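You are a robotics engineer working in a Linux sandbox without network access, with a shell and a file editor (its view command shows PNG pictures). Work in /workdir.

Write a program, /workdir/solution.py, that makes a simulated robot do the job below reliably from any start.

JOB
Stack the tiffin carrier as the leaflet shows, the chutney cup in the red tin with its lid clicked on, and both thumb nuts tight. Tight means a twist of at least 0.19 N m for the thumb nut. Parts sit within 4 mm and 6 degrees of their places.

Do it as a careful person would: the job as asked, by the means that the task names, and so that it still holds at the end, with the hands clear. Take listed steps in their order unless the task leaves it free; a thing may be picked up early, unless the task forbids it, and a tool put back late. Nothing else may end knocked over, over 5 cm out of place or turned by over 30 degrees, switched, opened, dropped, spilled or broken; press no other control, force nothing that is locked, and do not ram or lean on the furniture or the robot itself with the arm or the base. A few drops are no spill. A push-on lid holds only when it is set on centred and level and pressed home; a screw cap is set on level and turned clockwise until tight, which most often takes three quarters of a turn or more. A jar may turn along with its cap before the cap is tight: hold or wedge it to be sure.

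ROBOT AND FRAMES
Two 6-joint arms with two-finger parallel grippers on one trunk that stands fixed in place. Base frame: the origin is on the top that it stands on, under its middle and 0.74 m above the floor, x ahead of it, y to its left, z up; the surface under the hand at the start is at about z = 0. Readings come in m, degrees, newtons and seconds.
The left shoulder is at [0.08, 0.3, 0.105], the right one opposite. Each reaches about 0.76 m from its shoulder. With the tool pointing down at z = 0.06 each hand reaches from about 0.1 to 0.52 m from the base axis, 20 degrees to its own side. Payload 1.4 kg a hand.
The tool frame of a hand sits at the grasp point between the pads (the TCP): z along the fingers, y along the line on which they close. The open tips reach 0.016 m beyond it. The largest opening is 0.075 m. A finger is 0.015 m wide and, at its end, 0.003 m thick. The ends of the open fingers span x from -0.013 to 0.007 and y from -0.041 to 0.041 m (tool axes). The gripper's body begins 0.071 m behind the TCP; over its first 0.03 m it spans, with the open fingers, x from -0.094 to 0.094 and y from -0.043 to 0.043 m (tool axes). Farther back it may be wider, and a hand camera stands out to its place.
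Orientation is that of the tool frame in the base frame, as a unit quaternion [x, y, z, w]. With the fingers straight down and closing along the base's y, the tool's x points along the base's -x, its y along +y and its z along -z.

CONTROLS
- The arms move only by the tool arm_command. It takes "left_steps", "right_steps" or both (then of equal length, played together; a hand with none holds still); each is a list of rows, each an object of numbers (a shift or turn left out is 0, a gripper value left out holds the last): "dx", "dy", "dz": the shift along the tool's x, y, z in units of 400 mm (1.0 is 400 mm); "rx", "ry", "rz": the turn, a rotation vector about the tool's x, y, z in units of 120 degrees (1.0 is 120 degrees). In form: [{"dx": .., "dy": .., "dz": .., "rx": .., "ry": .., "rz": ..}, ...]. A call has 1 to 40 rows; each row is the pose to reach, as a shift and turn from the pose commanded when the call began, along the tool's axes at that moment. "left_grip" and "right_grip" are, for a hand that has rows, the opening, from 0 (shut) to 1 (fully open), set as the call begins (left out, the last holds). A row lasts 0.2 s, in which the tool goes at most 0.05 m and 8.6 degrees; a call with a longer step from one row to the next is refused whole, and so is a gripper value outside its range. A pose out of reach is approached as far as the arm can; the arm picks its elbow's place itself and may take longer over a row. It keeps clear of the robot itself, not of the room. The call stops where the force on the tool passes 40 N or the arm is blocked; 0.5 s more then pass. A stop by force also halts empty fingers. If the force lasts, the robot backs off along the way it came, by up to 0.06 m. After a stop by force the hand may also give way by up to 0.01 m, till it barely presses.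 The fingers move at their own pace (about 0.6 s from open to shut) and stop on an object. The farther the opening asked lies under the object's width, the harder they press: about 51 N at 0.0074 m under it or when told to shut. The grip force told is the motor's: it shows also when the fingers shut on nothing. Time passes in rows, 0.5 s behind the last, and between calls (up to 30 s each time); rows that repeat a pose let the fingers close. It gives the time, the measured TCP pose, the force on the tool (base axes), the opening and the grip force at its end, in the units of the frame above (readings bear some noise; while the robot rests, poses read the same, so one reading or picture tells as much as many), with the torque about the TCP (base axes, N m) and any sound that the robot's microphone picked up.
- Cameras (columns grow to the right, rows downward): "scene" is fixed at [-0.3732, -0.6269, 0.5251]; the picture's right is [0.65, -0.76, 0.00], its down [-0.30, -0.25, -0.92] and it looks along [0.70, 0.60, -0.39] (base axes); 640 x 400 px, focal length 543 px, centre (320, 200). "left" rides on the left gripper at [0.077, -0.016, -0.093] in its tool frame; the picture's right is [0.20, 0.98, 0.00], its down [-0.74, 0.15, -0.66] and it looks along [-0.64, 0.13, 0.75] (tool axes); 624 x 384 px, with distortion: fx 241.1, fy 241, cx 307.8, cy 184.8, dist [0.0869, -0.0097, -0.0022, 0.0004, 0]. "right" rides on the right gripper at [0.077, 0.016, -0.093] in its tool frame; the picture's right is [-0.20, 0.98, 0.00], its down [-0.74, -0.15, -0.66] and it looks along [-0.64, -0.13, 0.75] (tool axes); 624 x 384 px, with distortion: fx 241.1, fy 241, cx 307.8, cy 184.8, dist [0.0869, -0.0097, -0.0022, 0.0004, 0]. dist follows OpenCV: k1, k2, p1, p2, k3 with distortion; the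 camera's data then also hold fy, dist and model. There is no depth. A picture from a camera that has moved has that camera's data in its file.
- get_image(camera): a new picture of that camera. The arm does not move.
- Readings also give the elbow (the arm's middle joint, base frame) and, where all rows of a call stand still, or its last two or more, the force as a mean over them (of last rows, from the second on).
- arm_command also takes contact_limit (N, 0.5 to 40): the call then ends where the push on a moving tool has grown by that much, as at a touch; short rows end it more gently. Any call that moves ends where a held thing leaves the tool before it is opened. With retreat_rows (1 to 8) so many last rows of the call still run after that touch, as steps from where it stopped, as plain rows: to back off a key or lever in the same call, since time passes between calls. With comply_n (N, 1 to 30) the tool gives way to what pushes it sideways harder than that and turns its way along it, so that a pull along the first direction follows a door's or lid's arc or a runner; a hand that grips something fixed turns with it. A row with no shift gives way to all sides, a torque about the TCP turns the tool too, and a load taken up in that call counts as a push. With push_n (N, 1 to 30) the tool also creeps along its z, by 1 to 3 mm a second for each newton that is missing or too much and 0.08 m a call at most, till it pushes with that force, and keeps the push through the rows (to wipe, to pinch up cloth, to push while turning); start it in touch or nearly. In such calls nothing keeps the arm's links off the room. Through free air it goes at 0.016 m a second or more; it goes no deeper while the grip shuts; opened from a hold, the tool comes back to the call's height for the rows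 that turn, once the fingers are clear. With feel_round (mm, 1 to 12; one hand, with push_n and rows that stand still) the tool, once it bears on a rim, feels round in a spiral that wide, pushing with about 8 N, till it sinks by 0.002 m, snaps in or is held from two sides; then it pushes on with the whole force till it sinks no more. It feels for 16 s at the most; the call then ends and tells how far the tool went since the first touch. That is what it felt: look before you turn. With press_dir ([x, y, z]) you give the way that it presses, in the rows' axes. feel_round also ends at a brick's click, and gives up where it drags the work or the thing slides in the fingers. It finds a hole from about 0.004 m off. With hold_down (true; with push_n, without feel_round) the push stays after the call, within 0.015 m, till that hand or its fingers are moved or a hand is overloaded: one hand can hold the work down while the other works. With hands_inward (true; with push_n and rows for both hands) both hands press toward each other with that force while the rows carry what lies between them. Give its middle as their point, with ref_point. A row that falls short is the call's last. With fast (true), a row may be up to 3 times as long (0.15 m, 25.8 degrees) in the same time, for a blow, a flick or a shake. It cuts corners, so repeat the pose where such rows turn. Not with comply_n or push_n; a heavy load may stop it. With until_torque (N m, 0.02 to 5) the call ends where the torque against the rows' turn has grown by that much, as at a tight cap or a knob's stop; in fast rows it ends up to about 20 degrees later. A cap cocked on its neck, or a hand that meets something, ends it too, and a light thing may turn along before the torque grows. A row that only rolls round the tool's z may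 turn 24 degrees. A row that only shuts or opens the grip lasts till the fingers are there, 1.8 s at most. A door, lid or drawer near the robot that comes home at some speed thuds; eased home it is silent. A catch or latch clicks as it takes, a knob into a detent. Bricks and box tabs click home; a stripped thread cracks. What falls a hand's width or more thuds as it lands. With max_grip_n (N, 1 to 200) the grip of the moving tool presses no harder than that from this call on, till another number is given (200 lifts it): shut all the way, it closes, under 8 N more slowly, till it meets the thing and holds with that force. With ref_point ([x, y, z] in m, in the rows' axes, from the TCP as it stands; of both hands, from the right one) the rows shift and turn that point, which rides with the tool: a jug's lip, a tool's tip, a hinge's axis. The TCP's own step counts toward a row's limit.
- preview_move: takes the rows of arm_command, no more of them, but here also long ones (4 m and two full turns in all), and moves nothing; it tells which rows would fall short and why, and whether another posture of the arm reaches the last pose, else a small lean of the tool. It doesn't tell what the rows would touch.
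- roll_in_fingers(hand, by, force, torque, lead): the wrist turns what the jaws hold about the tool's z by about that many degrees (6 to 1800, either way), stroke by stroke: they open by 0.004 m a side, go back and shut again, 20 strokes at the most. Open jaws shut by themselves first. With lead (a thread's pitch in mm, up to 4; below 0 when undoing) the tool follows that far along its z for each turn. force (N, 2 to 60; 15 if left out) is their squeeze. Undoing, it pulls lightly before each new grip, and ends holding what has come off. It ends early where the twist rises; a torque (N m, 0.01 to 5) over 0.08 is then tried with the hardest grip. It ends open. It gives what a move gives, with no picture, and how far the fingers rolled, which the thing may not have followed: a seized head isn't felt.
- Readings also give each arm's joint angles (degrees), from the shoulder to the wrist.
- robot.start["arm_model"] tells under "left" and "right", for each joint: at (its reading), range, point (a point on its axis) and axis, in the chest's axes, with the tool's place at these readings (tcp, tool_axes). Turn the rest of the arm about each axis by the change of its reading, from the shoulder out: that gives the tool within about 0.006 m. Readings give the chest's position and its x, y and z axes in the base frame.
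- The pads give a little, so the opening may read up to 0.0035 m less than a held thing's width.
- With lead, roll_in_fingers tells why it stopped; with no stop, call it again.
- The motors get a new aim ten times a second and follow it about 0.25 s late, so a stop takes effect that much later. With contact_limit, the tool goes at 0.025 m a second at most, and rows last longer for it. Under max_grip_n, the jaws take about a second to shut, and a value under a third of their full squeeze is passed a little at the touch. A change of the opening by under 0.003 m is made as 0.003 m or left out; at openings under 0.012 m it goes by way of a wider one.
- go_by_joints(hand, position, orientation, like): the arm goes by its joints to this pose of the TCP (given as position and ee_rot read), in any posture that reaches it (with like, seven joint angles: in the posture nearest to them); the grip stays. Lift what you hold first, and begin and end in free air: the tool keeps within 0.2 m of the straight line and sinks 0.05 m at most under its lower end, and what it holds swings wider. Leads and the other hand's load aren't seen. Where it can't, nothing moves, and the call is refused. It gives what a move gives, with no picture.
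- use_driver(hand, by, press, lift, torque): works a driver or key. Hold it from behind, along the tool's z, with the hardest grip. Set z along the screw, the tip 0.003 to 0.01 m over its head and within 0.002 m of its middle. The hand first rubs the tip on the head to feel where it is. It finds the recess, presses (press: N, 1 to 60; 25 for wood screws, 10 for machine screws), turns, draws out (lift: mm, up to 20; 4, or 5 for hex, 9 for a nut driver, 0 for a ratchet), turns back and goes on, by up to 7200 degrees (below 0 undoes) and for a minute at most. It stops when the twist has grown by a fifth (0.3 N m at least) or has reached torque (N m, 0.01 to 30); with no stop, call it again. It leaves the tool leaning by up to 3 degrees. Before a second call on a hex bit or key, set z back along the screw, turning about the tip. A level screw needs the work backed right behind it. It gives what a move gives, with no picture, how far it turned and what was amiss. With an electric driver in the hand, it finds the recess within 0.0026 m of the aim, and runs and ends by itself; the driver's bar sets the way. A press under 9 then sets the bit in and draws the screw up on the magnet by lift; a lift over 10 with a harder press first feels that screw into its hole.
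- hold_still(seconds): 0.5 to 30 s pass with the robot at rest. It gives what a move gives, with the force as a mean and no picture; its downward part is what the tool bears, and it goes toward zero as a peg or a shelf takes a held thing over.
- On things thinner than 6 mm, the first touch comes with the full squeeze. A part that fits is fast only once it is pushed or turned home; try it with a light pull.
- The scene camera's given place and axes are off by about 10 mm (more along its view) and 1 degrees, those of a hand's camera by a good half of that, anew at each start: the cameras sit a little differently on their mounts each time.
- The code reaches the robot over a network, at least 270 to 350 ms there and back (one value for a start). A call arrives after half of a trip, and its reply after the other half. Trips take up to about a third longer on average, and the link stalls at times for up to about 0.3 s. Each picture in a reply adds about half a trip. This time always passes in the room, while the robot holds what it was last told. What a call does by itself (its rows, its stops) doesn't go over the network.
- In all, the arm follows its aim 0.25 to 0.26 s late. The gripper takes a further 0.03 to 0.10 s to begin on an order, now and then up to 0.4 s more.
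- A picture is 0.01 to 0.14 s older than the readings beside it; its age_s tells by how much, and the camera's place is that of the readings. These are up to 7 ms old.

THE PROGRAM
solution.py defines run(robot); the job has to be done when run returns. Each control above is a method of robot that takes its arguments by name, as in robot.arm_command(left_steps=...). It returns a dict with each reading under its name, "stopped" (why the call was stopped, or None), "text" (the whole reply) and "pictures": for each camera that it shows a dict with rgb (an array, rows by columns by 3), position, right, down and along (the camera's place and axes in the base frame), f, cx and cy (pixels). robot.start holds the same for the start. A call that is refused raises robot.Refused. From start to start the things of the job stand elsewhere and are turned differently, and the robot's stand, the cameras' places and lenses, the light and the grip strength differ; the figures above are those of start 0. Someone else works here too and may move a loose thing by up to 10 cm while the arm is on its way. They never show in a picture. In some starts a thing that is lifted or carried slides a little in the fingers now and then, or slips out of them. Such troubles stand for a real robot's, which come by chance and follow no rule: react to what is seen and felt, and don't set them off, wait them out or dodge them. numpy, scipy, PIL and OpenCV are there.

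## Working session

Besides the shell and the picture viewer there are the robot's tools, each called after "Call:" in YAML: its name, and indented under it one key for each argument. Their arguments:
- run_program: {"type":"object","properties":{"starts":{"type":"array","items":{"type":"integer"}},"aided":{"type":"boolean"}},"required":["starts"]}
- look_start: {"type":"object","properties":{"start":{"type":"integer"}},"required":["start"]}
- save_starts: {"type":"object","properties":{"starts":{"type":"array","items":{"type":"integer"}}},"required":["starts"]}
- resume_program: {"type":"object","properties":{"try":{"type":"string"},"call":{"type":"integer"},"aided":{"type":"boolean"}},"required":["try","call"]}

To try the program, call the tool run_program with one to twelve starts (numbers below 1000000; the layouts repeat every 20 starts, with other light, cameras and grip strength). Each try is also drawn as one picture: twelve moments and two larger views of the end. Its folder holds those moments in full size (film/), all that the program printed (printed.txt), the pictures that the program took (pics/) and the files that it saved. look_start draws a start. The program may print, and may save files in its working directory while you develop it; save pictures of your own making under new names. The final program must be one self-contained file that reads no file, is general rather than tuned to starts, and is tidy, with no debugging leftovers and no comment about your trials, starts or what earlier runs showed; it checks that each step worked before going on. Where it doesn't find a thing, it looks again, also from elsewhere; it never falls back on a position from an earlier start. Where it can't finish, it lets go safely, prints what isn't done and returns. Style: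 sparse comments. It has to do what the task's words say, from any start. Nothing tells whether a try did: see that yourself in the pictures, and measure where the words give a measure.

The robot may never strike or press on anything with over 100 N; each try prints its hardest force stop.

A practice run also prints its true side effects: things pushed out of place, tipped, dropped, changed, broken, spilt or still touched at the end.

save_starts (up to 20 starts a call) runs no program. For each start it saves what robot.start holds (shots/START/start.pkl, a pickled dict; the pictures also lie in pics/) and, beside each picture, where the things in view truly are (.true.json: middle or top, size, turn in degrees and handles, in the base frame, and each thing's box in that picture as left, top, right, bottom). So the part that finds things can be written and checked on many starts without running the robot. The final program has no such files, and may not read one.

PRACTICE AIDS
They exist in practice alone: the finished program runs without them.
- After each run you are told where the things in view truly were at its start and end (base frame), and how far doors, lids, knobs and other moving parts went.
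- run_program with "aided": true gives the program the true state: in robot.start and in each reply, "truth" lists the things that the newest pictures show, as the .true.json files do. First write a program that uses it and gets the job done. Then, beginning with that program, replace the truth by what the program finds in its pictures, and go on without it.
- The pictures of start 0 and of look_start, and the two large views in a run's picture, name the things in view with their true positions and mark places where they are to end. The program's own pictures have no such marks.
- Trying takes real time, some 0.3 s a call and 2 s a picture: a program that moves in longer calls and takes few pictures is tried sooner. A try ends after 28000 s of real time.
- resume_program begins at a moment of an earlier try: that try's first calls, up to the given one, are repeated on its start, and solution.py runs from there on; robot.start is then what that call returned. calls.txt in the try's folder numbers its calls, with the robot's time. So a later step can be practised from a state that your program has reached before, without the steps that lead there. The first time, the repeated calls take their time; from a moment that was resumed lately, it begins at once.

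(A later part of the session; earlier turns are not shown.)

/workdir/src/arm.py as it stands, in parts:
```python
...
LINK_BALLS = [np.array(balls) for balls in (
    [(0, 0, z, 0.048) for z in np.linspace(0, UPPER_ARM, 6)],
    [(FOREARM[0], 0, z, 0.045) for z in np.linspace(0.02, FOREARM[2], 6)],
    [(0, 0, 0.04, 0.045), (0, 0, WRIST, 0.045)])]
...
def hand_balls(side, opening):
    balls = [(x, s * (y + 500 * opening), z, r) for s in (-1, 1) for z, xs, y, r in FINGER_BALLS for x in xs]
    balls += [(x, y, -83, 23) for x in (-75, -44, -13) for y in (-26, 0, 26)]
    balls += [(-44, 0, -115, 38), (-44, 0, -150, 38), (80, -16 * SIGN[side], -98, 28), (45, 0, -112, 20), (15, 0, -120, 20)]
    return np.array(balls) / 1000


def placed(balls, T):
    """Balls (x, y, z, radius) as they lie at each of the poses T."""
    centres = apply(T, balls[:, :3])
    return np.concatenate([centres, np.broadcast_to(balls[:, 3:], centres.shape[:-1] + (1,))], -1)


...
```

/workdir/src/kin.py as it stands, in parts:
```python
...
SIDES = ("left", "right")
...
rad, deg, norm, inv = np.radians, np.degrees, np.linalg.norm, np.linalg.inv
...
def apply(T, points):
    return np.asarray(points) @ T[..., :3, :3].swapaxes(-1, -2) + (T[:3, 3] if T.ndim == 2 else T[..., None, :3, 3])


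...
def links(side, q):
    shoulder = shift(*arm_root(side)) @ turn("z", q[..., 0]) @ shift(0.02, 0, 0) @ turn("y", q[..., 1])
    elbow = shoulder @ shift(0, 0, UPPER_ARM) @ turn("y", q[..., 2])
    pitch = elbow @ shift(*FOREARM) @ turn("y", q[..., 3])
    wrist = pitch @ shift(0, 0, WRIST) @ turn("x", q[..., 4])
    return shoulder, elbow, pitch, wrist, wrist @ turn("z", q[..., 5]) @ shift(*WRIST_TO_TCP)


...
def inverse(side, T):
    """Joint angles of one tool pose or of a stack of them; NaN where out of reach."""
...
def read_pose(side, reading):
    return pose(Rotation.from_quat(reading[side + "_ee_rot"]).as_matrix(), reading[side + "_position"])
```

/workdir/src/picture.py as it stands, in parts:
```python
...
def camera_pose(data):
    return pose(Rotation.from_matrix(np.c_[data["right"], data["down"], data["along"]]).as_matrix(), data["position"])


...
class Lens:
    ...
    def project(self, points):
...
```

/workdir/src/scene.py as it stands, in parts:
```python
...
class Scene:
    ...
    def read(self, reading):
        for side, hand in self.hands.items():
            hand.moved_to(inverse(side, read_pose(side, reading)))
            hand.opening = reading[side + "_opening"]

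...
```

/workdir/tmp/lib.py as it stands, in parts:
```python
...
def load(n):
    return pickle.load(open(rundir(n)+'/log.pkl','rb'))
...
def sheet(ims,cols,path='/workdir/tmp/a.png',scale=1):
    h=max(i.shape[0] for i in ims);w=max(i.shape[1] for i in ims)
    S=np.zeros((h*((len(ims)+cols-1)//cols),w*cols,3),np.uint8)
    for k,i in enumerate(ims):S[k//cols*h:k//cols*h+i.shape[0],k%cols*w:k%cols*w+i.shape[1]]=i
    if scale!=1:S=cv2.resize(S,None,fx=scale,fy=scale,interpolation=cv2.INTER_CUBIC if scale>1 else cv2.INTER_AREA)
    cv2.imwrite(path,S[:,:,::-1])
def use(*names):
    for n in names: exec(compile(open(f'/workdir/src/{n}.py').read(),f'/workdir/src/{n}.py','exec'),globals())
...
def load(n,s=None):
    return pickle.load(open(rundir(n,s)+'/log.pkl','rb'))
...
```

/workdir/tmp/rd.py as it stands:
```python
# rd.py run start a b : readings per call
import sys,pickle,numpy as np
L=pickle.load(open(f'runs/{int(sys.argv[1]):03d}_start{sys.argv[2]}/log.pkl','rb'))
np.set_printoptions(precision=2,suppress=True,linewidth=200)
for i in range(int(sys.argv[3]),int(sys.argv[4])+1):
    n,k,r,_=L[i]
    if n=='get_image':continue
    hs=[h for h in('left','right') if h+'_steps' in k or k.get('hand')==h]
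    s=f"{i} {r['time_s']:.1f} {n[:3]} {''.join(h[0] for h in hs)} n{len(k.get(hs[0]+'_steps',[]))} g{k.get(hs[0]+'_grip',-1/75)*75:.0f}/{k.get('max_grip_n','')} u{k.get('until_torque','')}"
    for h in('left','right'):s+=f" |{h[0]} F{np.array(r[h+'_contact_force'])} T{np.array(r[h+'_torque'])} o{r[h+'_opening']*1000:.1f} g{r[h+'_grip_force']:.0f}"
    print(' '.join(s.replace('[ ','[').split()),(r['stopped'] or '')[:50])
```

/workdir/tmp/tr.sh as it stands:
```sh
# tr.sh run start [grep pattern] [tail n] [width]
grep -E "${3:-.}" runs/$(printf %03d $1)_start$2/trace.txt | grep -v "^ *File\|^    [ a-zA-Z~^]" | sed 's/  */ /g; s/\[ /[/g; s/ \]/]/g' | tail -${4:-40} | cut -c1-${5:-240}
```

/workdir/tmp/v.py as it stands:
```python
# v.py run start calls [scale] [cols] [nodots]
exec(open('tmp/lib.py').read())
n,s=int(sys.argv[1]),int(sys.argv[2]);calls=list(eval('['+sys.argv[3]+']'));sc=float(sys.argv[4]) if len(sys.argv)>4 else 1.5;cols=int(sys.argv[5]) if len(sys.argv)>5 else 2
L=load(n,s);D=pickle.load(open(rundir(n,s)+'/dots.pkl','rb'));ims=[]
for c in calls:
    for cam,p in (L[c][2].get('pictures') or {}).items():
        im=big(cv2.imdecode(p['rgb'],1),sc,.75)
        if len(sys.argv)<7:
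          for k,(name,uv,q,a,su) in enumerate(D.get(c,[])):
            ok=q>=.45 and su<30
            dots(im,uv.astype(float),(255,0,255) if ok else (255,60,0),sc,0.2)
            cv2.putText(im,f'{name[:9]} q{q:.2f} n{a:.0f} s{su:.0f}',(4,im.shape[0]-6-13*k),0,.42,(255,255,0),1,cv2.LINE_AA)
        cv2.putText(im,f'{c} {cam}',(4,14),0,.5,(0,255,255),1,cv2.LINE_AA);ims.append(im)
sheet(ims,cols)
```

View /workdir/tmp/a.png

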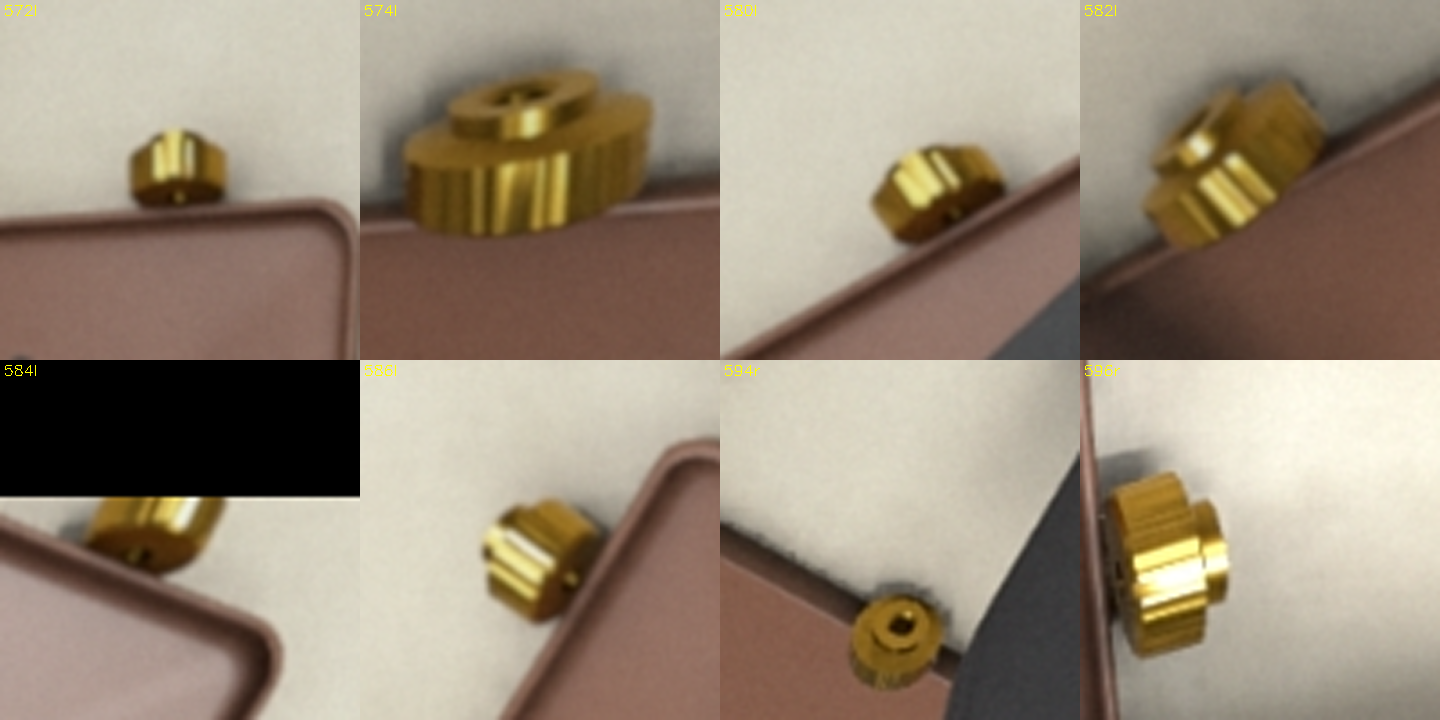

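```bash
cd /workdir && cat src/picture.py src/track.py
```

```text
# ---------------------------------------------------------------- pictures

BINS = 8
WORTH = 20
ELITE = 24
RANDOM = np.random.default_rng(0)


def camera_pose(data):
    return pose(Rotation.from_matrix(np.c_[data["right"], data["down"], data["along"]]).as_matrix(), data["position"])


def bin_of(normals):
    return np.round(np.arctan2(normals[:, 1], normals[:, 0]) / np.pi * BINS).astype(int) % BINS


class Edges:
    """The edges of an image, by direction."""

    def __init__(self, tone, grain=None):
        self.slope = [cv2.Scharr(tone, cv2.CV_32F, dx, 1 - dx, scale=1 / 32) for dx in (1, 0)]
        self.grain = grain or max(0.35, float(np.median(np.sqrt((self.slope[0] ** 2).sum(2)))))
        gx, gy = self.slope
        xx, xy, yy = (gx * gx).sum(2), (gx * gy).sum(2), (gy * gy).sum(2)
        self.ridges, self.maps = [], {}
        for a in np.arange(BINS) * np.pi / BINS:
            c, s = float(np.cos(a)), float(np.sin(a))
            power = np.maximum(3.5 * (c * c * xx + 2 * c * s * xy + s * s * yy) - 2.5 * (xx + yy), 0)
            crest = power > 0.6 * cv2.dilate(power, np.ones((3, 3), np.uint8))
            self.ridges.append((100 * self.belief(np.sqrt(power)) * crest).astype(np.uint8))
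        self.ridges = np.array(self.ridges)

    def belief(self, strength):
        return strength ** 2 / (strength ** 2 + (4 * self.grain) ** 2)

    def near(self, reach):
        """For each direction, how much likelier (%) than by chance an edge lies within reach of each pixel."""
        if reach not in self.maps:
            layers = []
            for ridge in self.ridges:
                wide = cv2.dilate(ridge, np.ones((reach | 1,) * 2, np.uint8)).astype(np.float32)
                wide = cv2.GaussianBlur(wide, (0, 0), 0.2 + 0.35 * reach)
                layers.append(wide - 0.8 * cv2.blur(wide, (4 * reach + 13,) * 2))
            self.maps[reach] = np.array(layers).astype(np.int8)
            self.maps[reach][:, (0, -1)] = self.maps[reach][:, :, (0, -1)] = 0
        return self.maps[reach]

    def support(self, pixels, normals, reach):
        maps = self.near(reach)
        u, v = (np.clip(pixels[..., i] + 0.5, 0, maps.shape[2 - i] - 1).astype(np.int32) for i in (0, 1))
        return maps[bin_of(normals), v, u] / np.float32(100)

    def nearest(self, pixels, normals, spread):
        """Like offsets, but coarse, and for many sets of points at once."""
        steps = (np.linspace(-2, 2, 11) * spread).astype(np.float32)
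        rows, columns = self.ridges.shape[1:]
        u, v = (np.clip(pixels[..., i, None] + (0.5 + normals[:, i, None] * steps).astype(np.float32), 0, size - 1).astype(np.int32)
                for i, size in enumerate((columns, rows)))
        votes = self.ridges.take((bin_of(normals)[:, None].astype(np.int32) * rows + v) * columns + u) * (np.exp(-0.5 * (steps / spread) ** 2) / 100)
        votes *= votes
        return votes @ steps / (votes.sum(-1) + 1e-6), np.sqrt(votes.max(-1))

    def offsets(self, pixels, normals, spread):
        """For each point, the way along its normal to the likeliest edge, and the trust in that edge."""
        reach = int(np.ceil(2.5 * spread)) + 2
        steps = np.arange(-reach, reach + 0.1, 0.5)
        gx, gy = (sample(g, pixels[:, None] + steps[:, None] * normals[:, None]) for g in self.slope)
        nx, ny = (normals[:, None, i:i + 1].astype(np.float32) for i in (0, 1))
        s = np.sqrt(np.maximum(((gx * nx + gy * ny) ** 2 - 1.5 * (gy * nx - gx * ny) ** 2).sum(2), 0))
        s = ndimage.gaussian_filter1d(s, 0.8, axis=1)
        a, b, c = s[:, :-2], s[:, 1:-1], s[:, 2:]
        peak = (b > a) & (b >= c)
        at = steps[1:-1] + np.where(peak, 0.25 * (a - c) / np.minimum(a - 2 * b + c, -1e-6), 0)
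        vote = peak * self.belief(b) * (b / (s.max(1, keepdims=True) + 1e-6)) ** 0.5 * np.exp(-0.5 * (at / spread) ** 2)
        best = np.arange(len(vote)), vote.argmax(1)
        return at[best], vote[best]


def sample(image, pixels):
    pixels = pixels.astype(np.float32)
    return cv2.remap(image, pixels[..., 0], pixels[..., 1], cv2.INTER_LINEAR, borderMode=cv2.BORDER_REPLICATE)


class Lens:
    def __init__(self, data):
        self.size = np.array(np.shape(data["rgb"])[1::-1])
        self.focal = float(data["f"]), float(data.get("fy", data["f"]))
        self.centre = float(data["cx"]), float(data["cy"])
        self.dist = [float(k) for k in data.get("dist", np.zeros(5))]

    def project(self, points):
        z = np.maximum(points[..., 2], 1e-3)
        x, y = np.clip(points[..., 0] / z, -2.2, 2.2), np.clip(points[..., 1] / z, -2.2, 2.2)
        k1, k2, p1, p2, k3 = self.dist
        r = x * x + y * y
        radial = 1 + r * (k1 + r * (k2 + r * k3))
        u = x * radial + 2 * p1 * x * y + p2 * (r + 2 * x * x)
        v = y * radial + p1 * (r + 2 * y * y) + 2 * p2 * x * y
        return np.stack([u * self.focal[0] + self.centre[0], v * self.focal[1] + self.centre[1]], -1)

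    def shows(self, points, border=4):
        pixels = self.project(points)
        return (points[..., 2] > 0.015) & ((pixels > border) & (pixels < self.size - 1 - border)).all(-1)


class Picture(Lens):
    def __init__(self, data):
        super().__init__(data)
        self.rgb = cv2.GaussianBlur(np.asarray(data["rgb"], np.float32), (0, 0), 0.7)
        self.tone = 60 * np.log1p(self.rgb / 40)
        self.edges = Edges(self.tone)
        self.blinded = cv2.erode((self.rgb.min(2) > 245).astype(np.uint8), np.ones((7, 7), np.uint8))

    def visible(self, points, shape, C, others):
        """Which points of a shape at C (camera frame) are in plain view."""
        seen = self.shows(apply(C, points))
        u, v = self.project(apply(C, points[seen])).astype(int).T
        seen[seen] = self.blinded[v, u] == 0
        if shape.hides_itself:
            seen[seen] = ~shape.hides(points[seen], inv(C)[:3, 3])
        for other, D in others:
            seen[seen] = ~other.hides(apply(inv(D) @ C, points[seen]), inv(D)[:3, 3], 0.001)
        return seen

    def trace(self, shape, C, others, beyond=0.0):
        """The shape's visible edge points, with their normals in the picture and their weights."""
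        points, tangents, weights = shape.outline(inv(C)[:3, 3])
        seen = norm(points[:, :2], axis=1) >= beyond
        seen[seen] = self.visible(points[seen], shape, C, others)
        points = points[seen]
        along = self.project(apply(C, points + tangents[seen])) - self.project(apply(C, points))
        length = norm(along, axis=1) + 1e-9
        return points, np.c_[-along[:, 1], along[:, 0]] / length[:, None], weights[seen] * np.minimum(length / 4, 1)

    def motion(self, points, normals, C):
        """How far the points move along their normals as C is twisted."""
        pixels = self.project(apply(C, points))
        J = np.stack([((self.project(apply(C, points + e * 1e-5)) - pixels) * normals).sum(1) for e in np.eye(3)], 1) / 1e-5
        return pixels, np.c_[J, np.cross(points, J)]

    def colour_match(self, shape, C, others):
        spots = shape.spots if shape.low_spots is None or unit(inv(C)[:3, 3])[2] > 0.3 else shape.low_spots
        spots = spots[self.visible(spots, shape, C, others)]
        if len(spots) < 4:
            return 0.0
        colours = sample(self.rgb, self.project(apply(C, spots))[None])
        if shape.tinted:
            colours = np.average(colours, 1, np.ptp(colours[0], axis=1) ** 2 + 1)[None].astype(np.float32)
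        hue, saturation, value = cv2.cvtColor(colours, cv2.COLOR_RGB2HSV)[0].T
        first, last, least, most = COLOURS[shape.colour]
        least = least * np.interp(value, (225, 255), (1, 0.5))
        return float(np.mean(((hue - first) % 360 < last - first) & (saturation >= least) & (saturation <= most)))

    def plan_view(self, z):
        """The edges of the plane at height z, seen from above on the table's grid."""
        points = apply(inv(self.camera), np.dstack([GRID, np.full(GRID.shape[:2], z)])).astype(np.float32)
        usable = self.shows(points) & (norm(points, axis=2) < 0.62)
        return Edges(sample(self.tone, self.project(points)), self.edges.grain).near(3) * usable


CELL = 0.002
GRID = np.dstack(np.meshgrid(np.arange(0.0, 0.68, CELL), np.arange(-0.76, 0.76, CELL)))


class Match:
    """A shape fitted to a picture, starting at C, whose twist has the covariance cov."""

    def __init__(self, picture, shape, C, cov, others, reach=np.inf, hops=2):
        self.picture, self.shape, self.start, self.others = picture, shape, C, others
        self.twist, self.amount, self.quality, self.contrast, self.colour, self.surprise = np.zeros(6), 0, 0, 0, 0, 0
        self.prior = np.linalg.inv(cov)
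        if self.retrace() and self.search(np.linalg.cholesky(cov), reach, hops):
            self.refine()

    def pose(self):
        return self.start @ twist(self.twist)

    def score(self):
        return (self.quality - 0.4) * self.amount - 0.5 * self.surprise

    def evidence(self):
        return (self.contrast - 0.36) * np.sqrt(self.amount) * (self.amount > 8)

    def retrace(self):
        self.points, self.normals, self.weights = self.picture.trace(self.shape, self.pose(), self.others)
        self.amount = self.weights.sum()
        return self.amount > 4

    def pixels_at(self, twists, points):
        R = self.start[:3, :3] @ Rotation.from_rotvec(twists[:, 3:]).as_matrix()
        return self.picture.project((points @ R.transpose(0, 2, 1) + apply(self.start, twists[:, :3])[:, None]).astype(np.float32))

    def ranked(self, tries, root, level):
        every = len(self.points) // (150 if level > 1 else 300) + 1
        support = self.picture.edges.support(self.pixels_at(tries @ root.T, self.points[::every]), self.normals[::every], level)
        return tries[np.argsort((tries ** 2).sum(1) * (1 if level > 1 else 0.5) - every * support @ self.weights[::every])]

    def snap(self, tries, root):
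        """Pull each of the tries onto the edges next to it."""
        every = len(self.points) // 150 + 1
        points, normals, weights = self.points[::every], self.normals[::every], self.weights[::every] * every
        J = self.picture.motion(points, normals, self.pose())[1] @ root
        for spread in (4, 3, 2, 1.3, 1):
            offset, trust = self.picture.edges.nearest(self.pixels_at(tries @ root.T, points), normals, spread)
            weighted = (trust * weights / spread ** 2)[..., None] * J
            pull = (weighted * offset[..., None]).sum(1) - tries
            tries = tries + np.linalg.solve(weighted.swapaxes(1, 2) @ J + np.eye(6), pull[..., None])[..., 0]
        return tries

    def search(self, root, reach, hops):
        """Random search on coarse edge maps, then hops from one close fit to the next."""
        J = self.picture.motion(self.points, self.normals, self.start)[1] @ root
        power, axes = np.linalg.eigh(J.T @ (J * self.weights[:, None]) / self.amount)
        pixels, root = np.sqrt(np.maximum(power, 1e-9)), root @ axes
        spread = widest = np.minimum(1.3, reach / pixels)
        best = np.zeros((1, 6))
        for level in (12, 6, 3):
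            if np.prod(np.maximum(1, 6 * spread * pixels / level)) > 800 or level == 3:
                count = int(np.clip(40 * np.prod(np.maximum(1, 3 * spread * pixels / level)), 200, 2500))
                tries = best[RANDOM.integers(len(best), size=count)] + RANDOM.normal(size=(count, 6)) * spread
                best = self.ranked(np.r_[best, tries], root, level)[:ELITE]
                self.twist, spread = root @ best[0], np.minimum(np.minimum(spread, 0.6), 0.4 * level / pixels)
                if not self.retrace():
                    return False
        spin = inv(root)[:, 5] * norm(root[5]) * np.isinf(reach)
        for _ in range(hops):
            best = self.ranked(np.r_[best[:1], self.snap(best, root)], root, 1)
            self.twist = root @ best[0]
            if not self.retrace():
                return False
            steps = RANDOM.normal(size=(ELITE, 6)) * np.minimum(widest, 4 / pixels) * RANDOM.uniform(0.3, 1, (ELITE, 1))
            best = best[0] + np.r_[[np.zeros(6)], steps, np.outer(np.linspace(-3, 3, 12) + RANDOM.normal() * 0.2, spin)]
        return True

    def refine(self):
        for spread in (2.0, 1.5, 1.2, 1.0, 1.0):
            pixels, J = self.picture.motion(self.points, self.normals, self.pose())
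            offset, trust = self.picture.edges.offsets(pixels, self.normals, spread)
            weighted = J * (trust * self.weights / (1 + trust @ self.weights / WORTH))[:, None]
            self.info = weighted.T @ J
            self.pull = weighted.T @ offset + self.info @ self.twist
            self.twist = np.linalg.solve(self.info + self.prior, self.pull)
            if spread == 1.5 and not self.retrace():
                return
        self.quality = float(trust @ self.weights / self.amount)
        self.contrast = float(self.picture.edges.support(pixels, self.normals, 3) @ self.weights / self.amount)
        self.surprise = float(self.twist @ self.prior @ self.twist)
        if self.shape.colour:
            self.colour = self.picture.colour_match(self.shape, self.pose(), self.others)


# ---------------------------------------------------------------- tracking

class Node:
    """An estimated pose; local is relative to the parent, or to the base if there is none."""

    def __init__(self, tracker, parent, local, spread):
        self.tracker, self.parent, self.local = tracker, parent, local
        self.slots = tracker.enrol(self, spread)

    def pose(self):
        return self.parent.pose() @ self.local if self.parent else self.local

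    def jacobian(self):
        G = np.eye(len(self.tracker.cov))[self.slots]
        return G + adjoint(inv(self.local)) @ self.parent.jacobian() if self.parent else G

    def correct(self, step):
        self.local = self.local @ twist(step)

    def seen_from(self, other):
        if other is None:
            return self.pose(), self.jacobian()
        C = inv(other.pose()) @ self.pose()
        return C, self.jacobian() - adjoint(inv(C)) @ other.jacobian()

    def loosen(self, spread, keep=1.0):
        cov = self.tracker.cov
        cov[self.slots] *= np.reshape(keep, (-1, 1))
        cov[:, self.slots] *= keep
        cov[self.slots, self.slots] += np.diag(spread ** 2)

    def reset(self, parent, local, spread):
        self.parent, self.local = parent, local
        self.loosen(spread, keep=0.0)

    def attach(self, parent):
        A = np.eye(len(self.tracker.cov))
        local, A[self.slots] = self.seen_from(parent)
        self.parent, self.local, self.tracker.cov = parent, local, A @ self.tracker.cov @ A.T


class Linkage(Node):
    """The true pose of a tool: read joint angles plus their errors, and the sag of the joints."""

    def __init__(self, tracker, side, q):
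        self.tracker, self.side, self.q, self.first = tracker, side, q, q
        self.errors = np.array([0, -1.25, 0.8, 0.2, 0, 0, 0, 0, 0.0008, 0.1, 0.6])
        self.slots = tracker.enrol(self, np.array([0.45, 0.45, 0.45, 2.4, 1.7, 2.4, 0.0013, 0.0013, 0.0013, 0.05, 0.15]))
        self.correct(0)

    def bend(self, q):
        return self.errors[:6] + burden(self.side, q) * self.errors[[9, 9, 9, 10, 10, 10]]

    def correct(self, step):
        self.errors = self.errors + step
        moved = forward(self.side, self.first + self.bend(self.first)) - forward(self.side, self.first)
        self.base = shift(*(self.errors[6:9] - moved[:3, 3]))
        self.move_to(self.q)

    def move_to(self, q):
        self.q, self.true, self.slopes = q, self.base @ forward(self.side, q + self.bend(q)), None

    def pose(self):
        return self.true

    def jacobian(self):
        if self.slopes is None:
            back, slopes = inv(self.true), np.zeros((6, len(self.tracker.cov)))
            for i, step in enumerate(np.eye(len(self.errors)) * 1e-5):
                self.correct(step)
                slopes[:, self.slots.start + i] = untwist(back @ self.true) / 1e-5
                self.errors = self.errors - step
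            self.correct(0)
            self.slopes = slopes
        return self.slopes


class Tracker:
    """One Kalman filter over the errors of both arms and cameras and the poses of all things."""

    def __init__(self):
        self.cov, self.nodes = np.zeros((0, 0)), []

    def enrol(self, node, spread):
        self.nodes.append(node)
        self.cov = np.diag(np.r_[np.diag(self.cov), spread ** 2])
        return slice(len(self.cov) - len(spread), len(self.cov))

    def absorb(self, G, info, pull):
        link = self.cov @ G.T
        gain = link @ np.linalg.inv(np.eye(len(G)) + info @ G @ link)
        self.cov = self.cov - gain @ info @ link.T
        self.cov = (self.cov + self.cov.T) / 2
        for node in self.nodes:
            node.correct(gain[node.slots] @ pull)

    def absorb_match(self, G, match, floor):
        """No match is trusted beyond floor, a spread about the middle of its points, and less in its distance."""
        middle = np.average(match.points, 0, match.weights)
        root = np.c_[adjoint(shift(*middle)) * floor, np.r_[0.008 * (middle - inv(match.start)[:3, 3]), 0, 0, 0]]
        soften = inv(np.eye(6) + match.info @ root @ root.T)
        self.absorb(G, soften @ match.info, soften @ match.pull)

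    def assume(self, node, other, local, spread):
        """Take in that node lies at local in the frame of other."""
        C, G = node.seen_from(other)
        self.absorb(G, np.diag(spread ** -2), untwist(inv(C) @ local) / spread ** 2)
```

```bash
cd /workdir && sh tmp/tr.sh 19 0 'grasp|setback|lifted|choose|jump|refound|unseen' 4000 200 | awk '$1>=369 && $1<=669' | head -50
```

```text
 369 885.5 choose tiffin lid [np.float64(4.97), np.float64(0.65)]
 378 909.3 grasp right tiffin lid off [-0.6 -0.5 -0.5 0.1 -0. -0.] lean 40 open 39.4 [443.2 -189.3 3.1 87.2 0.3] [442, -189, 4, 29, -93, 0]
 381 914.2 setback it slipped out of the fingers
 385 928.4 jump right frame [-3.6 2.1 -0. 0.1 0.6 0.5] 0.47 0.54
 387 935.0 refound tiffin lid [438.3 -194.1 2.6 87.9 0.6] [438, -193, 4, 29, -92, 0]
 387 935.0 choose tiffin lid [np.float64(4.54), np.float64(0.65)]
 394 956.0 grasp right tiffin lid off [-0.6 0.9 0.5 -0.2 0. -0.2] lean 40 open 39.0 [438.5 -193.4 3.4 87.9 0.5] [438, -193, 4, 29, -92, 0]
 397 960.1 lifted right tiffin lid off [-0.6 0.3 0.3 0.1 -0.1 0.2] lean 40 open 20.6 [435.8 -194.6 72.1 88.1 1.6] [435, -194, 69, 97, -92, 1]
 430 1022.3 choose handle [np.float64(13.34), np.float64(1.41)]
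 438 1045.2 grasp right handle off [1.1 -0.9 -1. 0.1 0.5 -0.] lean 32 open 31.6 [321.9 -358.1 4.8 118.6 0.5] [322, -357, 4, 45, -61, 0]
 441 1048.7 lifted right handle off [1.2 1.2 0.7 0.5 -0.8 -0.8] lean 32 open 13.2 [315.7 -356.7 59.5 118.4 2.2] [317, -357, 55, 100, -61, 1]
 448 1066.1 jump left handle [-0.8 -1.2 -0.2 2.6 0.5 0.] 0.7 0.76
 458 1083.6 jump left handle [0.1 -0.8 0.7 2.4 0.2 -0.1] 0.7 0.75
 461 1096.8 jump right handle [-1.7 0.2 -0.4 -0.7 -4.3 -0.9] 0.51 0.58
 462 1096.8 jump left handle [1.4 -0.3 -0.8 -0.2 3.9 0.3] 0.71 0.77
 487 1138.4 choose first thumb nut [np.float64(0.85), np.float64(2.55)]
 498 1174.3 grasp left first thumb nut off [-6.5 -14.3 -13.9 3.4 0.3 -2.3] lean 30 open 41.0 [325.9 152.7 3.3 -0. 0.2] [324, 152, 4, 19, 136, 0]
 500 1177.7 setback the fingers didn't get the first thumb nut
 501 1180.2 choose first thumb nut [np.float64(1.1), np.float64(2.66)]
 512 1202.2 grasp left first thumb nut off [-6.1 -13.7 -13.1 3.7 0.1 -1.8] lean 30 open 41.8 [325.6 152.9 3.2 -0. 0.3] [324, 152, 4, 19, 136, 0]
 514 1205.7 setback the fingers didn't get the first thumb nut
 515 1208.1 choose first thumb nut [np.float64(2.07), np.float64(2.66)]
 524 1234.0 grasp left first thumb nut off [0.4 -1.2 0.8 0.3 0.2 0.1] lean 30 open 41.6 [325.5 151.8 2.9 -0. 0.3] [324, 152, 4, 19, 136, 0]
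 527 1238.5 lifted left first thumb nut off [0.7 0. 1.5 -0.1 -1.4 0.3] lean 30 open 25.8 [321. 155.5 88.7 -0. 2.5] [320, 154, 88, 103, 136, 1]
 532 1256.2 jump right first thumb nut [-3.1 0.4 -2.3 -2.3 2. 0.] 0.56 0.62
 555 1297.5 jump right frame [-0.4 0.2 0. -0. 0.1 -2.4] 0.58 0.65
 571 1323.9 jump right frame [-0.6 -0. -0.1 0. 0.1 -2.5] 0.58 0.66
 577 1333.0 jump right frame [-0.3 0.3 -0.1 0. 0. -2.2] 0.6 0.67
 584 1345.0 setback the first thumb nut doesn't go in
 589 1356.2 jump right first thumb nut [-1.9 0.9 -1.5 -3. 2.8 0.] 0.59 0.69
 599 1374.1 jump right first thumb nut [0.1 -0.4 -0.2 -1.3 -3.3 -0.] 0.72 0.84
 607 1388.5 choose second thumb nut [np.float64(1.19), np.float64(4.55)]
 615 1412.3 grasp left second thumb nut off [-0.1 1. -0.4 0.2 -0.1 -0.] lean 35 open 41.2 [265.4 185.7 3.7 -0. 0.2] [263, 185, 4, 19, -90, 0]
 618 1416.8 lifted left second thumb nut off [0.2 -0.1 -0.2 0.2 -1.2 -0.] lean 35 open 25.6 [263.7 187.6 89.9 -0.1 1.2] [261, 187, 89, 104, -91, 0]
 637 1458.1 unseen second thumb nut 0
 663 1506.2 unseen second thumb nut 0
```

```bash
cd /workdir && sh tmp/tr.sh 19 0 '.' 4000 220 | awk '$1>=487 && $1<=524' | head -50; python tmp/rd.py 19 0 489 500 | cut -c1-130
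```

```text
 487 1138.4 inspect handle rel [0.6 0.8 195.8 -0.5 -1.1 0.1] sd [0.6 0.4 0.6 0.7 0.7 0.7] keys [0.9 1.1 194.5 197.1] | est [380.3 20.6 195.5 -179.2 1.7] [378, 21, 198, 239, 1, 0] | base [379.1 20.9 -0.4 0.7 0.5] [379, 22
 487 1138.4 SNAP first thumb nut 487
 487 1138.4 choose first thumb nut [np.float64(0.85), np.float64(2.55)]
 489 1148.8 play r [-40. -25. 85. 82. -0. -0.] err [-0.36 -0.78 0.51 -0.46 -1. -0.11] s [0 0 0 0 0 0] mm [-0. 2. 0.8] bias [0.13 -0.66 0.17 -0.3 -0.23 0.2]
 490 1158.2 play l [-41. 4. 104. 71. -29. -93.] err [-0.25 -0. -0.88 0.39 0.24 -0.] s [0 0 0 0 0 0] mm [0.5 -3.1 3.8] bias [0.28 0.04 -0.38 0.48 -0.06 0.18]
 491 1158.2 miss left red tin n=10 q=0.28 s=0
 492 1163.8 play l [-41. 6. 114. 58. -29. -93.] err [0.02 -0.25 -0.6 0.08 0.39 0.32] s [0 0 0 0 0 0] mm [1.5 -2.6 3.6] bias [0.28 0.04 -0.38 0.48 -0.06 0.18]
 493 1163.8 miss left blue tin n=11 q=0.40 s=0
 494 1168.1 play l [-41. 6. 114. 58. -29. -93.] err [-0.02 -0.08 -0.22 0.35 -0.11 -0.32] s [0 0 0 0 0 0] mm [0.2 0.2 1.4] bias [0.26 0.22 0.04 0.42 -0.33 -0.05]
 496 1171.4 play l [-41. 8. 119. 51. -29. -93.] err [-0.06 -1.58 -2.12 0.09 -0.05 -0.26] s [0 0 0 0 0 0] mm [10.5 -9.3 17.4] bias [0.28 0.27 0.2 0.18 -0.26 0.18]
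 497 1172.8 play l [-41. 8. 119. 51. -29. -93.] err [-0.09 -1.68 -1.89 -0.43 0.01 0.31] s [0 0 0 0 0 0] mm [10.7 -9.9 17.] bias [0.28 0.27 0.2 0.18 -0.26 0.18]
 498 1174.3 play l [-41. 8. 119. 51. -29. -93.] err [-0.05 -1.69 -1.77 -0.43 0.11 -0.43] s [0 0 0 0 0 0] mm [10.6 -9.9 16.5] bias [0.37 0.57 0.5 0.48 -0.22 -0.04]
 498 1174.3 grasp left first thumb nut off [-6.5 -14.3 -13.9 3.4 0.3 -2.3] lean 30 open 41.0 [325.9 152.7 3.3 -0. 0.2] [324, 152, 4, 19, 136, 0]
 500 1177.7 setback the fingers didn't get the first thumb nut
 501 1180.2 play l [-41. 3. 104. 66. -29. -94.] err [0.02 0.58 0.26 0.51 -0.18 0.37] s [0 0 0 0 0 0] mm [-2.3 2.8 -4.4] bias [0.4 0.87 0.8 0.77 -0.27 0.26]
 501 1180.2 choose first thumb nut [np.float64(1.1), np.float64(2.66)]
 502 1181.9 play l [-41. 3. 104. 70. -29. -93.] err [0.14 0.09 0.58 0.63 -0. 0.07] s [0 0 0 0 0 0] mm [-3.6 4.1 -3.2] bias [0.4 0.87 0.8 0.77 -0.27 0.26]
 504 1187.3 play l [-41. 5. 114. 58. -29. -93.] err [0.09 0.45 0.24 0.92 0.08 0.14] s [0 0 0 0 0 0] mm [-4.2 3.9 -3.4] bias [0.4 0.87 0.8 0.77 -0.27 0.26]
 506 1191.8 play l [-41. 5. 115. 58. -29. -93.] err [0.05 0.29 0.11 0.13 0.11 0.11] s [0 0 0 0 0 0] mm [-1.2 0.9 -2.] bias [0.34 0.56 0.63 0.13 -0.32 0.16]
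 508 1196.2 play l [-41. 5. 115. 58. -29. -93.] err [0.21 0.06 0.36 -0.35 0.1 0.44] s [0 0 0 0 0 0] mm [-0.3 1.3 -1.9] bias [0.31 0.35 0.55 0.04 -0.4 0.08]
 510 1199.3 play l [-41. 8. 119. 51. -29. -93.] err [-0.14 -1.92 -1.42 -0.92 0.11 -0.1] s [0 0 0 0 0 0] mm [10.4 -10.3 16.3] bias [0.16 0.31 0.3 0.28 -0.46 -0.23]
 511 1200.8 play l [-41. 8. 119. 51. -29. -93.] err [-0.08 -1.92 -1.34 -0.83 -0.32 -0.05] s [0 0 0 0 0 0] mm [10.7 -8.5 16.1] bias [0.16 0.31 0.3 0.28 -0.46 -0.23]
 512 1202.2 play l [-41. 8. 119. 51. -29. -93.] err [-0.1 -1.95 -1.24 -0.99 -0.17 0.05] s [0 0 0 0 0 0] mm [10.4 -9. 15.8] bias [0.21 0.61 0.6 0.58 -0.24 -0.14]
 512 1202.2 grasp left first thumb nut off [-6.1 -13.7 -13.1 3.7 0.1 -1.8] lean 30 open 41.8 [325.6 152.9 3.2 -0. 0.3] [324, 152, 4, 19, 136, 0]
 514 1205.7 setback the fingers didn't get the first thumb nut
 515 1208.1 play l [-41. 3. 105. 66. -29. -93.] err [0.19 0.63 0.77 0.48 -0.16 0.14] s [0 0 0 0 0 0] mm [-3.3 4.8 -7.1] bias [0.34 0.91 0.9 0.88 -0.12 -0.18]
 515 1208.1 choose first thumb nut [np.float64(2.07), np.float64(2.66)]
 516 1215.8 play l [-24. -11. 119. 45. 21. 40.] err [-0.04 0.53 0.74 0.49 0.16 -0.48] s [0 0 0 0 0 0] mm [-5.3 1.3 -7.4] bias [0.34 0.91 0.9 0.88 -0.12 -0.18]
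 518 1221.5 play l [-23. -9. 130. 32. 21. 41.] err [0.12 0.89 0.47 0.39 0.23 -0.4] s [0 0 0 0 0 0] mm [-4.6 1.7 -7.3] bias [0.34 0.91 0.9 0.88 -0.12 -0.18]
 520 1226.1 play l [-23. -9. 130. 32. 21. 40.] err [-0. 0.27 -0.06 0.37 0.28 -0.05] s [0 0 0 0 0 0] mm [-1.7 -0.2 -1.3] bias [0.26 0.29 0.57 0.61 -0.28 0.1]
 522 1230.7 play l [-24. -9. 130. 32. 21. 40.] err [-0.04 0.01 0.23 -0.23 -0.22 -0.41] s [0 0 0 0 0 0] mm [-0.3 0.4 -1.1] bias [0.26 0.1 0.61 0.35 -0.48 0.14]
 524 1234.0 play l [-24. -6. 135. 24. 21. 40.] err [-0.24 0.18 0. 0.11 0.04 0.03] s [0 0 0 0 0 0] mm [-1.2 -0.9 -1.] bias [0.28 0.09 0.45 0.51 -0.33 0.42]
 524 1234.0 grasp left first thumb nut off [0.4 -1.2 0.8 0.3 0.2 0.1] lean 30 open 41.6 [325.5 151.8 2.9 -0. 0.3] [324, 152, 4, 19, 136, 0]
489 1148.8 arm r n4 g-1/ u |l F[-1.6 0.7 0. ] T[0.04 0.01 0.02] o0.0 g40 |r F[2.3 -0.1 3.7] T[0.01 -0.03 -0.03] o20.2 g0 
490 1158.2 arm l n34 g41/200 u |l F[-1.8 1.4 -1.1] T[-0.06 0.05 0.01] o41.0 g0 |r F[1.6 1.1 2.1] T[-0.06 -0.03 -0.02] o20.2 g0 
492 1163.8 arm l n20 g-1/ u |l F[-1. -1. 1.1] T[-0.03 0.07 0.03] o41.0 g0 |r F[2.2 0.7 2.4] T[-0.03 -0.06 -0.05] o20.2 g0 
494 1168.1 arm l n13 g-1/ u |l F[-1.4 0.6 1.4] T[-0.03 0.08 0.09] o41.0 g0 |r F[1.8 0.1 2.6] T[-0.01 -0.07 -0.05] o20.2 g0 
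496 1171.4 arm l n8 g-1/ u |l F[-0.8 0.5 5.3] T[0.07 -0.05 0.01] o41.0 g0 |r F[1.6 0.8 2.2] T[-0.01 -0.02 -0.03] o20.2 g0 
497 1172.8 arm l n3 g-1/ u |l F[-0.7 0.8 4.6] T[-0.07 -0.01 0.05] o41.0 g0 |r F[0.9 -0.2 0.7] T[-0.01 -0.02 -0.02] o20.2 g0 
498 1174.3 arm l n3 g-1/ u |l F[-0.4 0.6 3.7] T[-0.04 -0.07 -0.08] o41.0 g0 |r F[1.6 1. 1.6] T[0. -0.03 -0.05] o20.2 g0 
499 1176.5 arm l n1 g0/30 u |l F[0. -0.8 4.7] T[-0.05 -0.03 -0.01] o0.0 g10 |r F[1.4 -0.3 1.4] T[-0.04 -0.09 -0.07] o20.2 g0 
500 1177.7 arm l n1 g41/200 u |l F[-1.2 1.3 4.4] T[-0.09 -0.07 -0.01] o41.8 g0 |r F[1.9 0.4 0.1] T[0. -0.03 -0.07] o20.2 g0 
```

```bash
cd /workdir && export OMP_NUM_THREADS=1 && python - <<'E'
exec(open('tmp/lib.py').read());use('kin','shapes','things','picture','track','scene','arm','plan')
np.set_printoptions(precision=0,suppress=True)
L=load(19,0)
for c in (496,498,512):
    r=L[c][2];q=inverse('left',read_pose('left',r));print(q,[T[:3,3]*1000 for T in links('left',q)])
T=links('left',q)[2];print(T.round(2)*100)
print([ (t['name'],t['centre'],t['yaw']) for t in L[495][2]['truth']])
E
ls runs/019_start0/film/; python tmp/v.py 19 0 495,509 1.2 2
```

```text
[-41.   6. 117.  51. -29. -93.] [array([ 75., 287., 105.]), array([ 97., 268., 367.]), array([277., 113., 283.]), array([283., 108., 210.]), array([326., 127.,  44.])]
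[-41.   6. 117.  50. -29. -93.] [array([ 75., 287., 105.]), array([ 96., 269., 367.]), array([276., 113., 282.]), array([282., 108., 209.]), array([326., 127.,  44.])]
[-41.   6. 118.  50. -29. -93.] [array([ 75., 287., 105.]), array([ 95., 270., 368.]), array([275., 115., 281.]), array([281., 110., 208.]), array([325., 128.,  43.])]
[[-75.  65.   9.  27.]
 [ 65.  76.  -8.  12.]
 [-12.   0. -99.  28.]
 [  0.   0.   0. 100.]]
[('tiffin frame', [0.379, 0.022, 0.106], -180.0), ('green tiffin tin', [0.379, 0.023, 0.029], 0.0), ('blue tiffin tin', [0.379, 0.022, 0.071], 180.0), ('yellow tiffin tin', [0.378, 0.022, 0.113], 0.0), ('red tiffin tin', [0.38, 0.022, 0.155], 179.0), ('chutney cup', [0.378, 0.021, 0.151], -160.0), ('tiffin lid', [0.378, 0.022, 0.186], 1.0), ('tiffin handle', [0.378, 0.021, 0.219], 1.0), ('chutney cup lid', [0.378, 0.021, 0.161], -9.0), ('thumb nut', [0.324, 0.152, 0.011], 136.0), ('thumb nut', [0.263, 0.185, 0.011], -90.0), ('small tiffin tray', [0.37, 0.275, 0.006], -90.0), ('large tiffin tray', [0.372, -0.278, 0.006], -89.0), ('tiffin leaflet', [0.638, 0.314, 0.133], -90.0)]
00_0s.png
01_54s.png
02_181s.png
03_297s.png
04_463s.png
05_710s.png
06_1091s.png
07_1348s.png
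08_1666s.png
09_2060s.png
10_2827s.png
11_3163s.png
```

View /workdir/tmp/a.png

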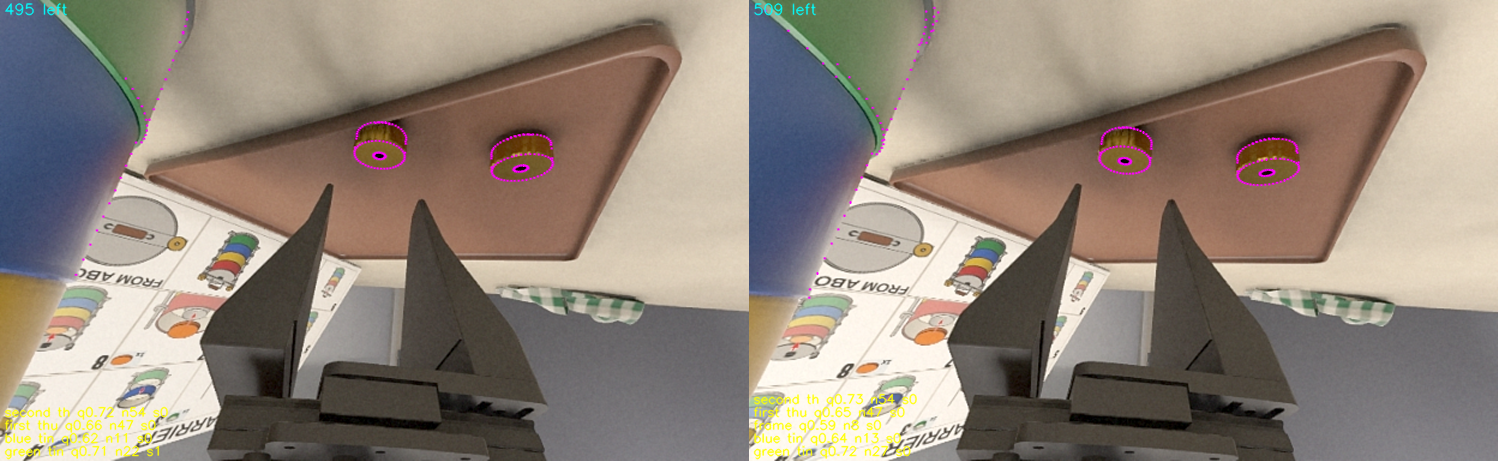

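```bash
cd /workdir && export OMP_NUM_THREADS=1 && cat > tmp/wr.py <<'E'
exec(open('tmp/lib.py').read());use('kin','shapes','things','picture','track','scene','arm','plan')
ims=[]
for run,s,fs in((19,0,('00_0s','01_54s','02_181s','11_3163s')),):
  L=load(run,s);sc=dict(L[0][2]['pictures']['scene']);C=camera_pose(sc)
  for f in fs:
    im=cv2.imread(f'runs/019_start{s}/film/{f}.png')[:,:,::-1];t=float(f.split('_')[1][:-1]);k=640/im.shape[1]
    r=min((x[2] for x in L if 'left_position' in x[2]),key=lambda r:abs(r['time_s']-t));im=cv2.resize(np.ascontiguousarray((255*(im/255.)**.6).astype(np.uint8)),(960,600),interpolation=cv2.INTER_CUBIC)
    lens=Lens(dict(sc,rgb=np.zeros((400,640,3))))
    for h in SIDES:
        q=inverse(h,read_pose(h,r));ch=links(h,q);B=np.concatenate([placed(b,T) for b,T in zip(LINK_BALLS+[hand_balls(h,.03)[-14:]],ch[:3]+ch[4:])],-2)[11:]
        P=apply(inv(C),B[:,:3]);U=lens.project(P)*1.5
        for u,p,b in zip(U,P,B):cv2.circle(im,tuple(u.astype(int).tolist()),int(b[3]/p[2]*sc['f']*1.5),(0,255,0),1)
    ims.append(im)
sheet(ims,2)
E
python tmp/wr.py
```

```text
(no output)
```

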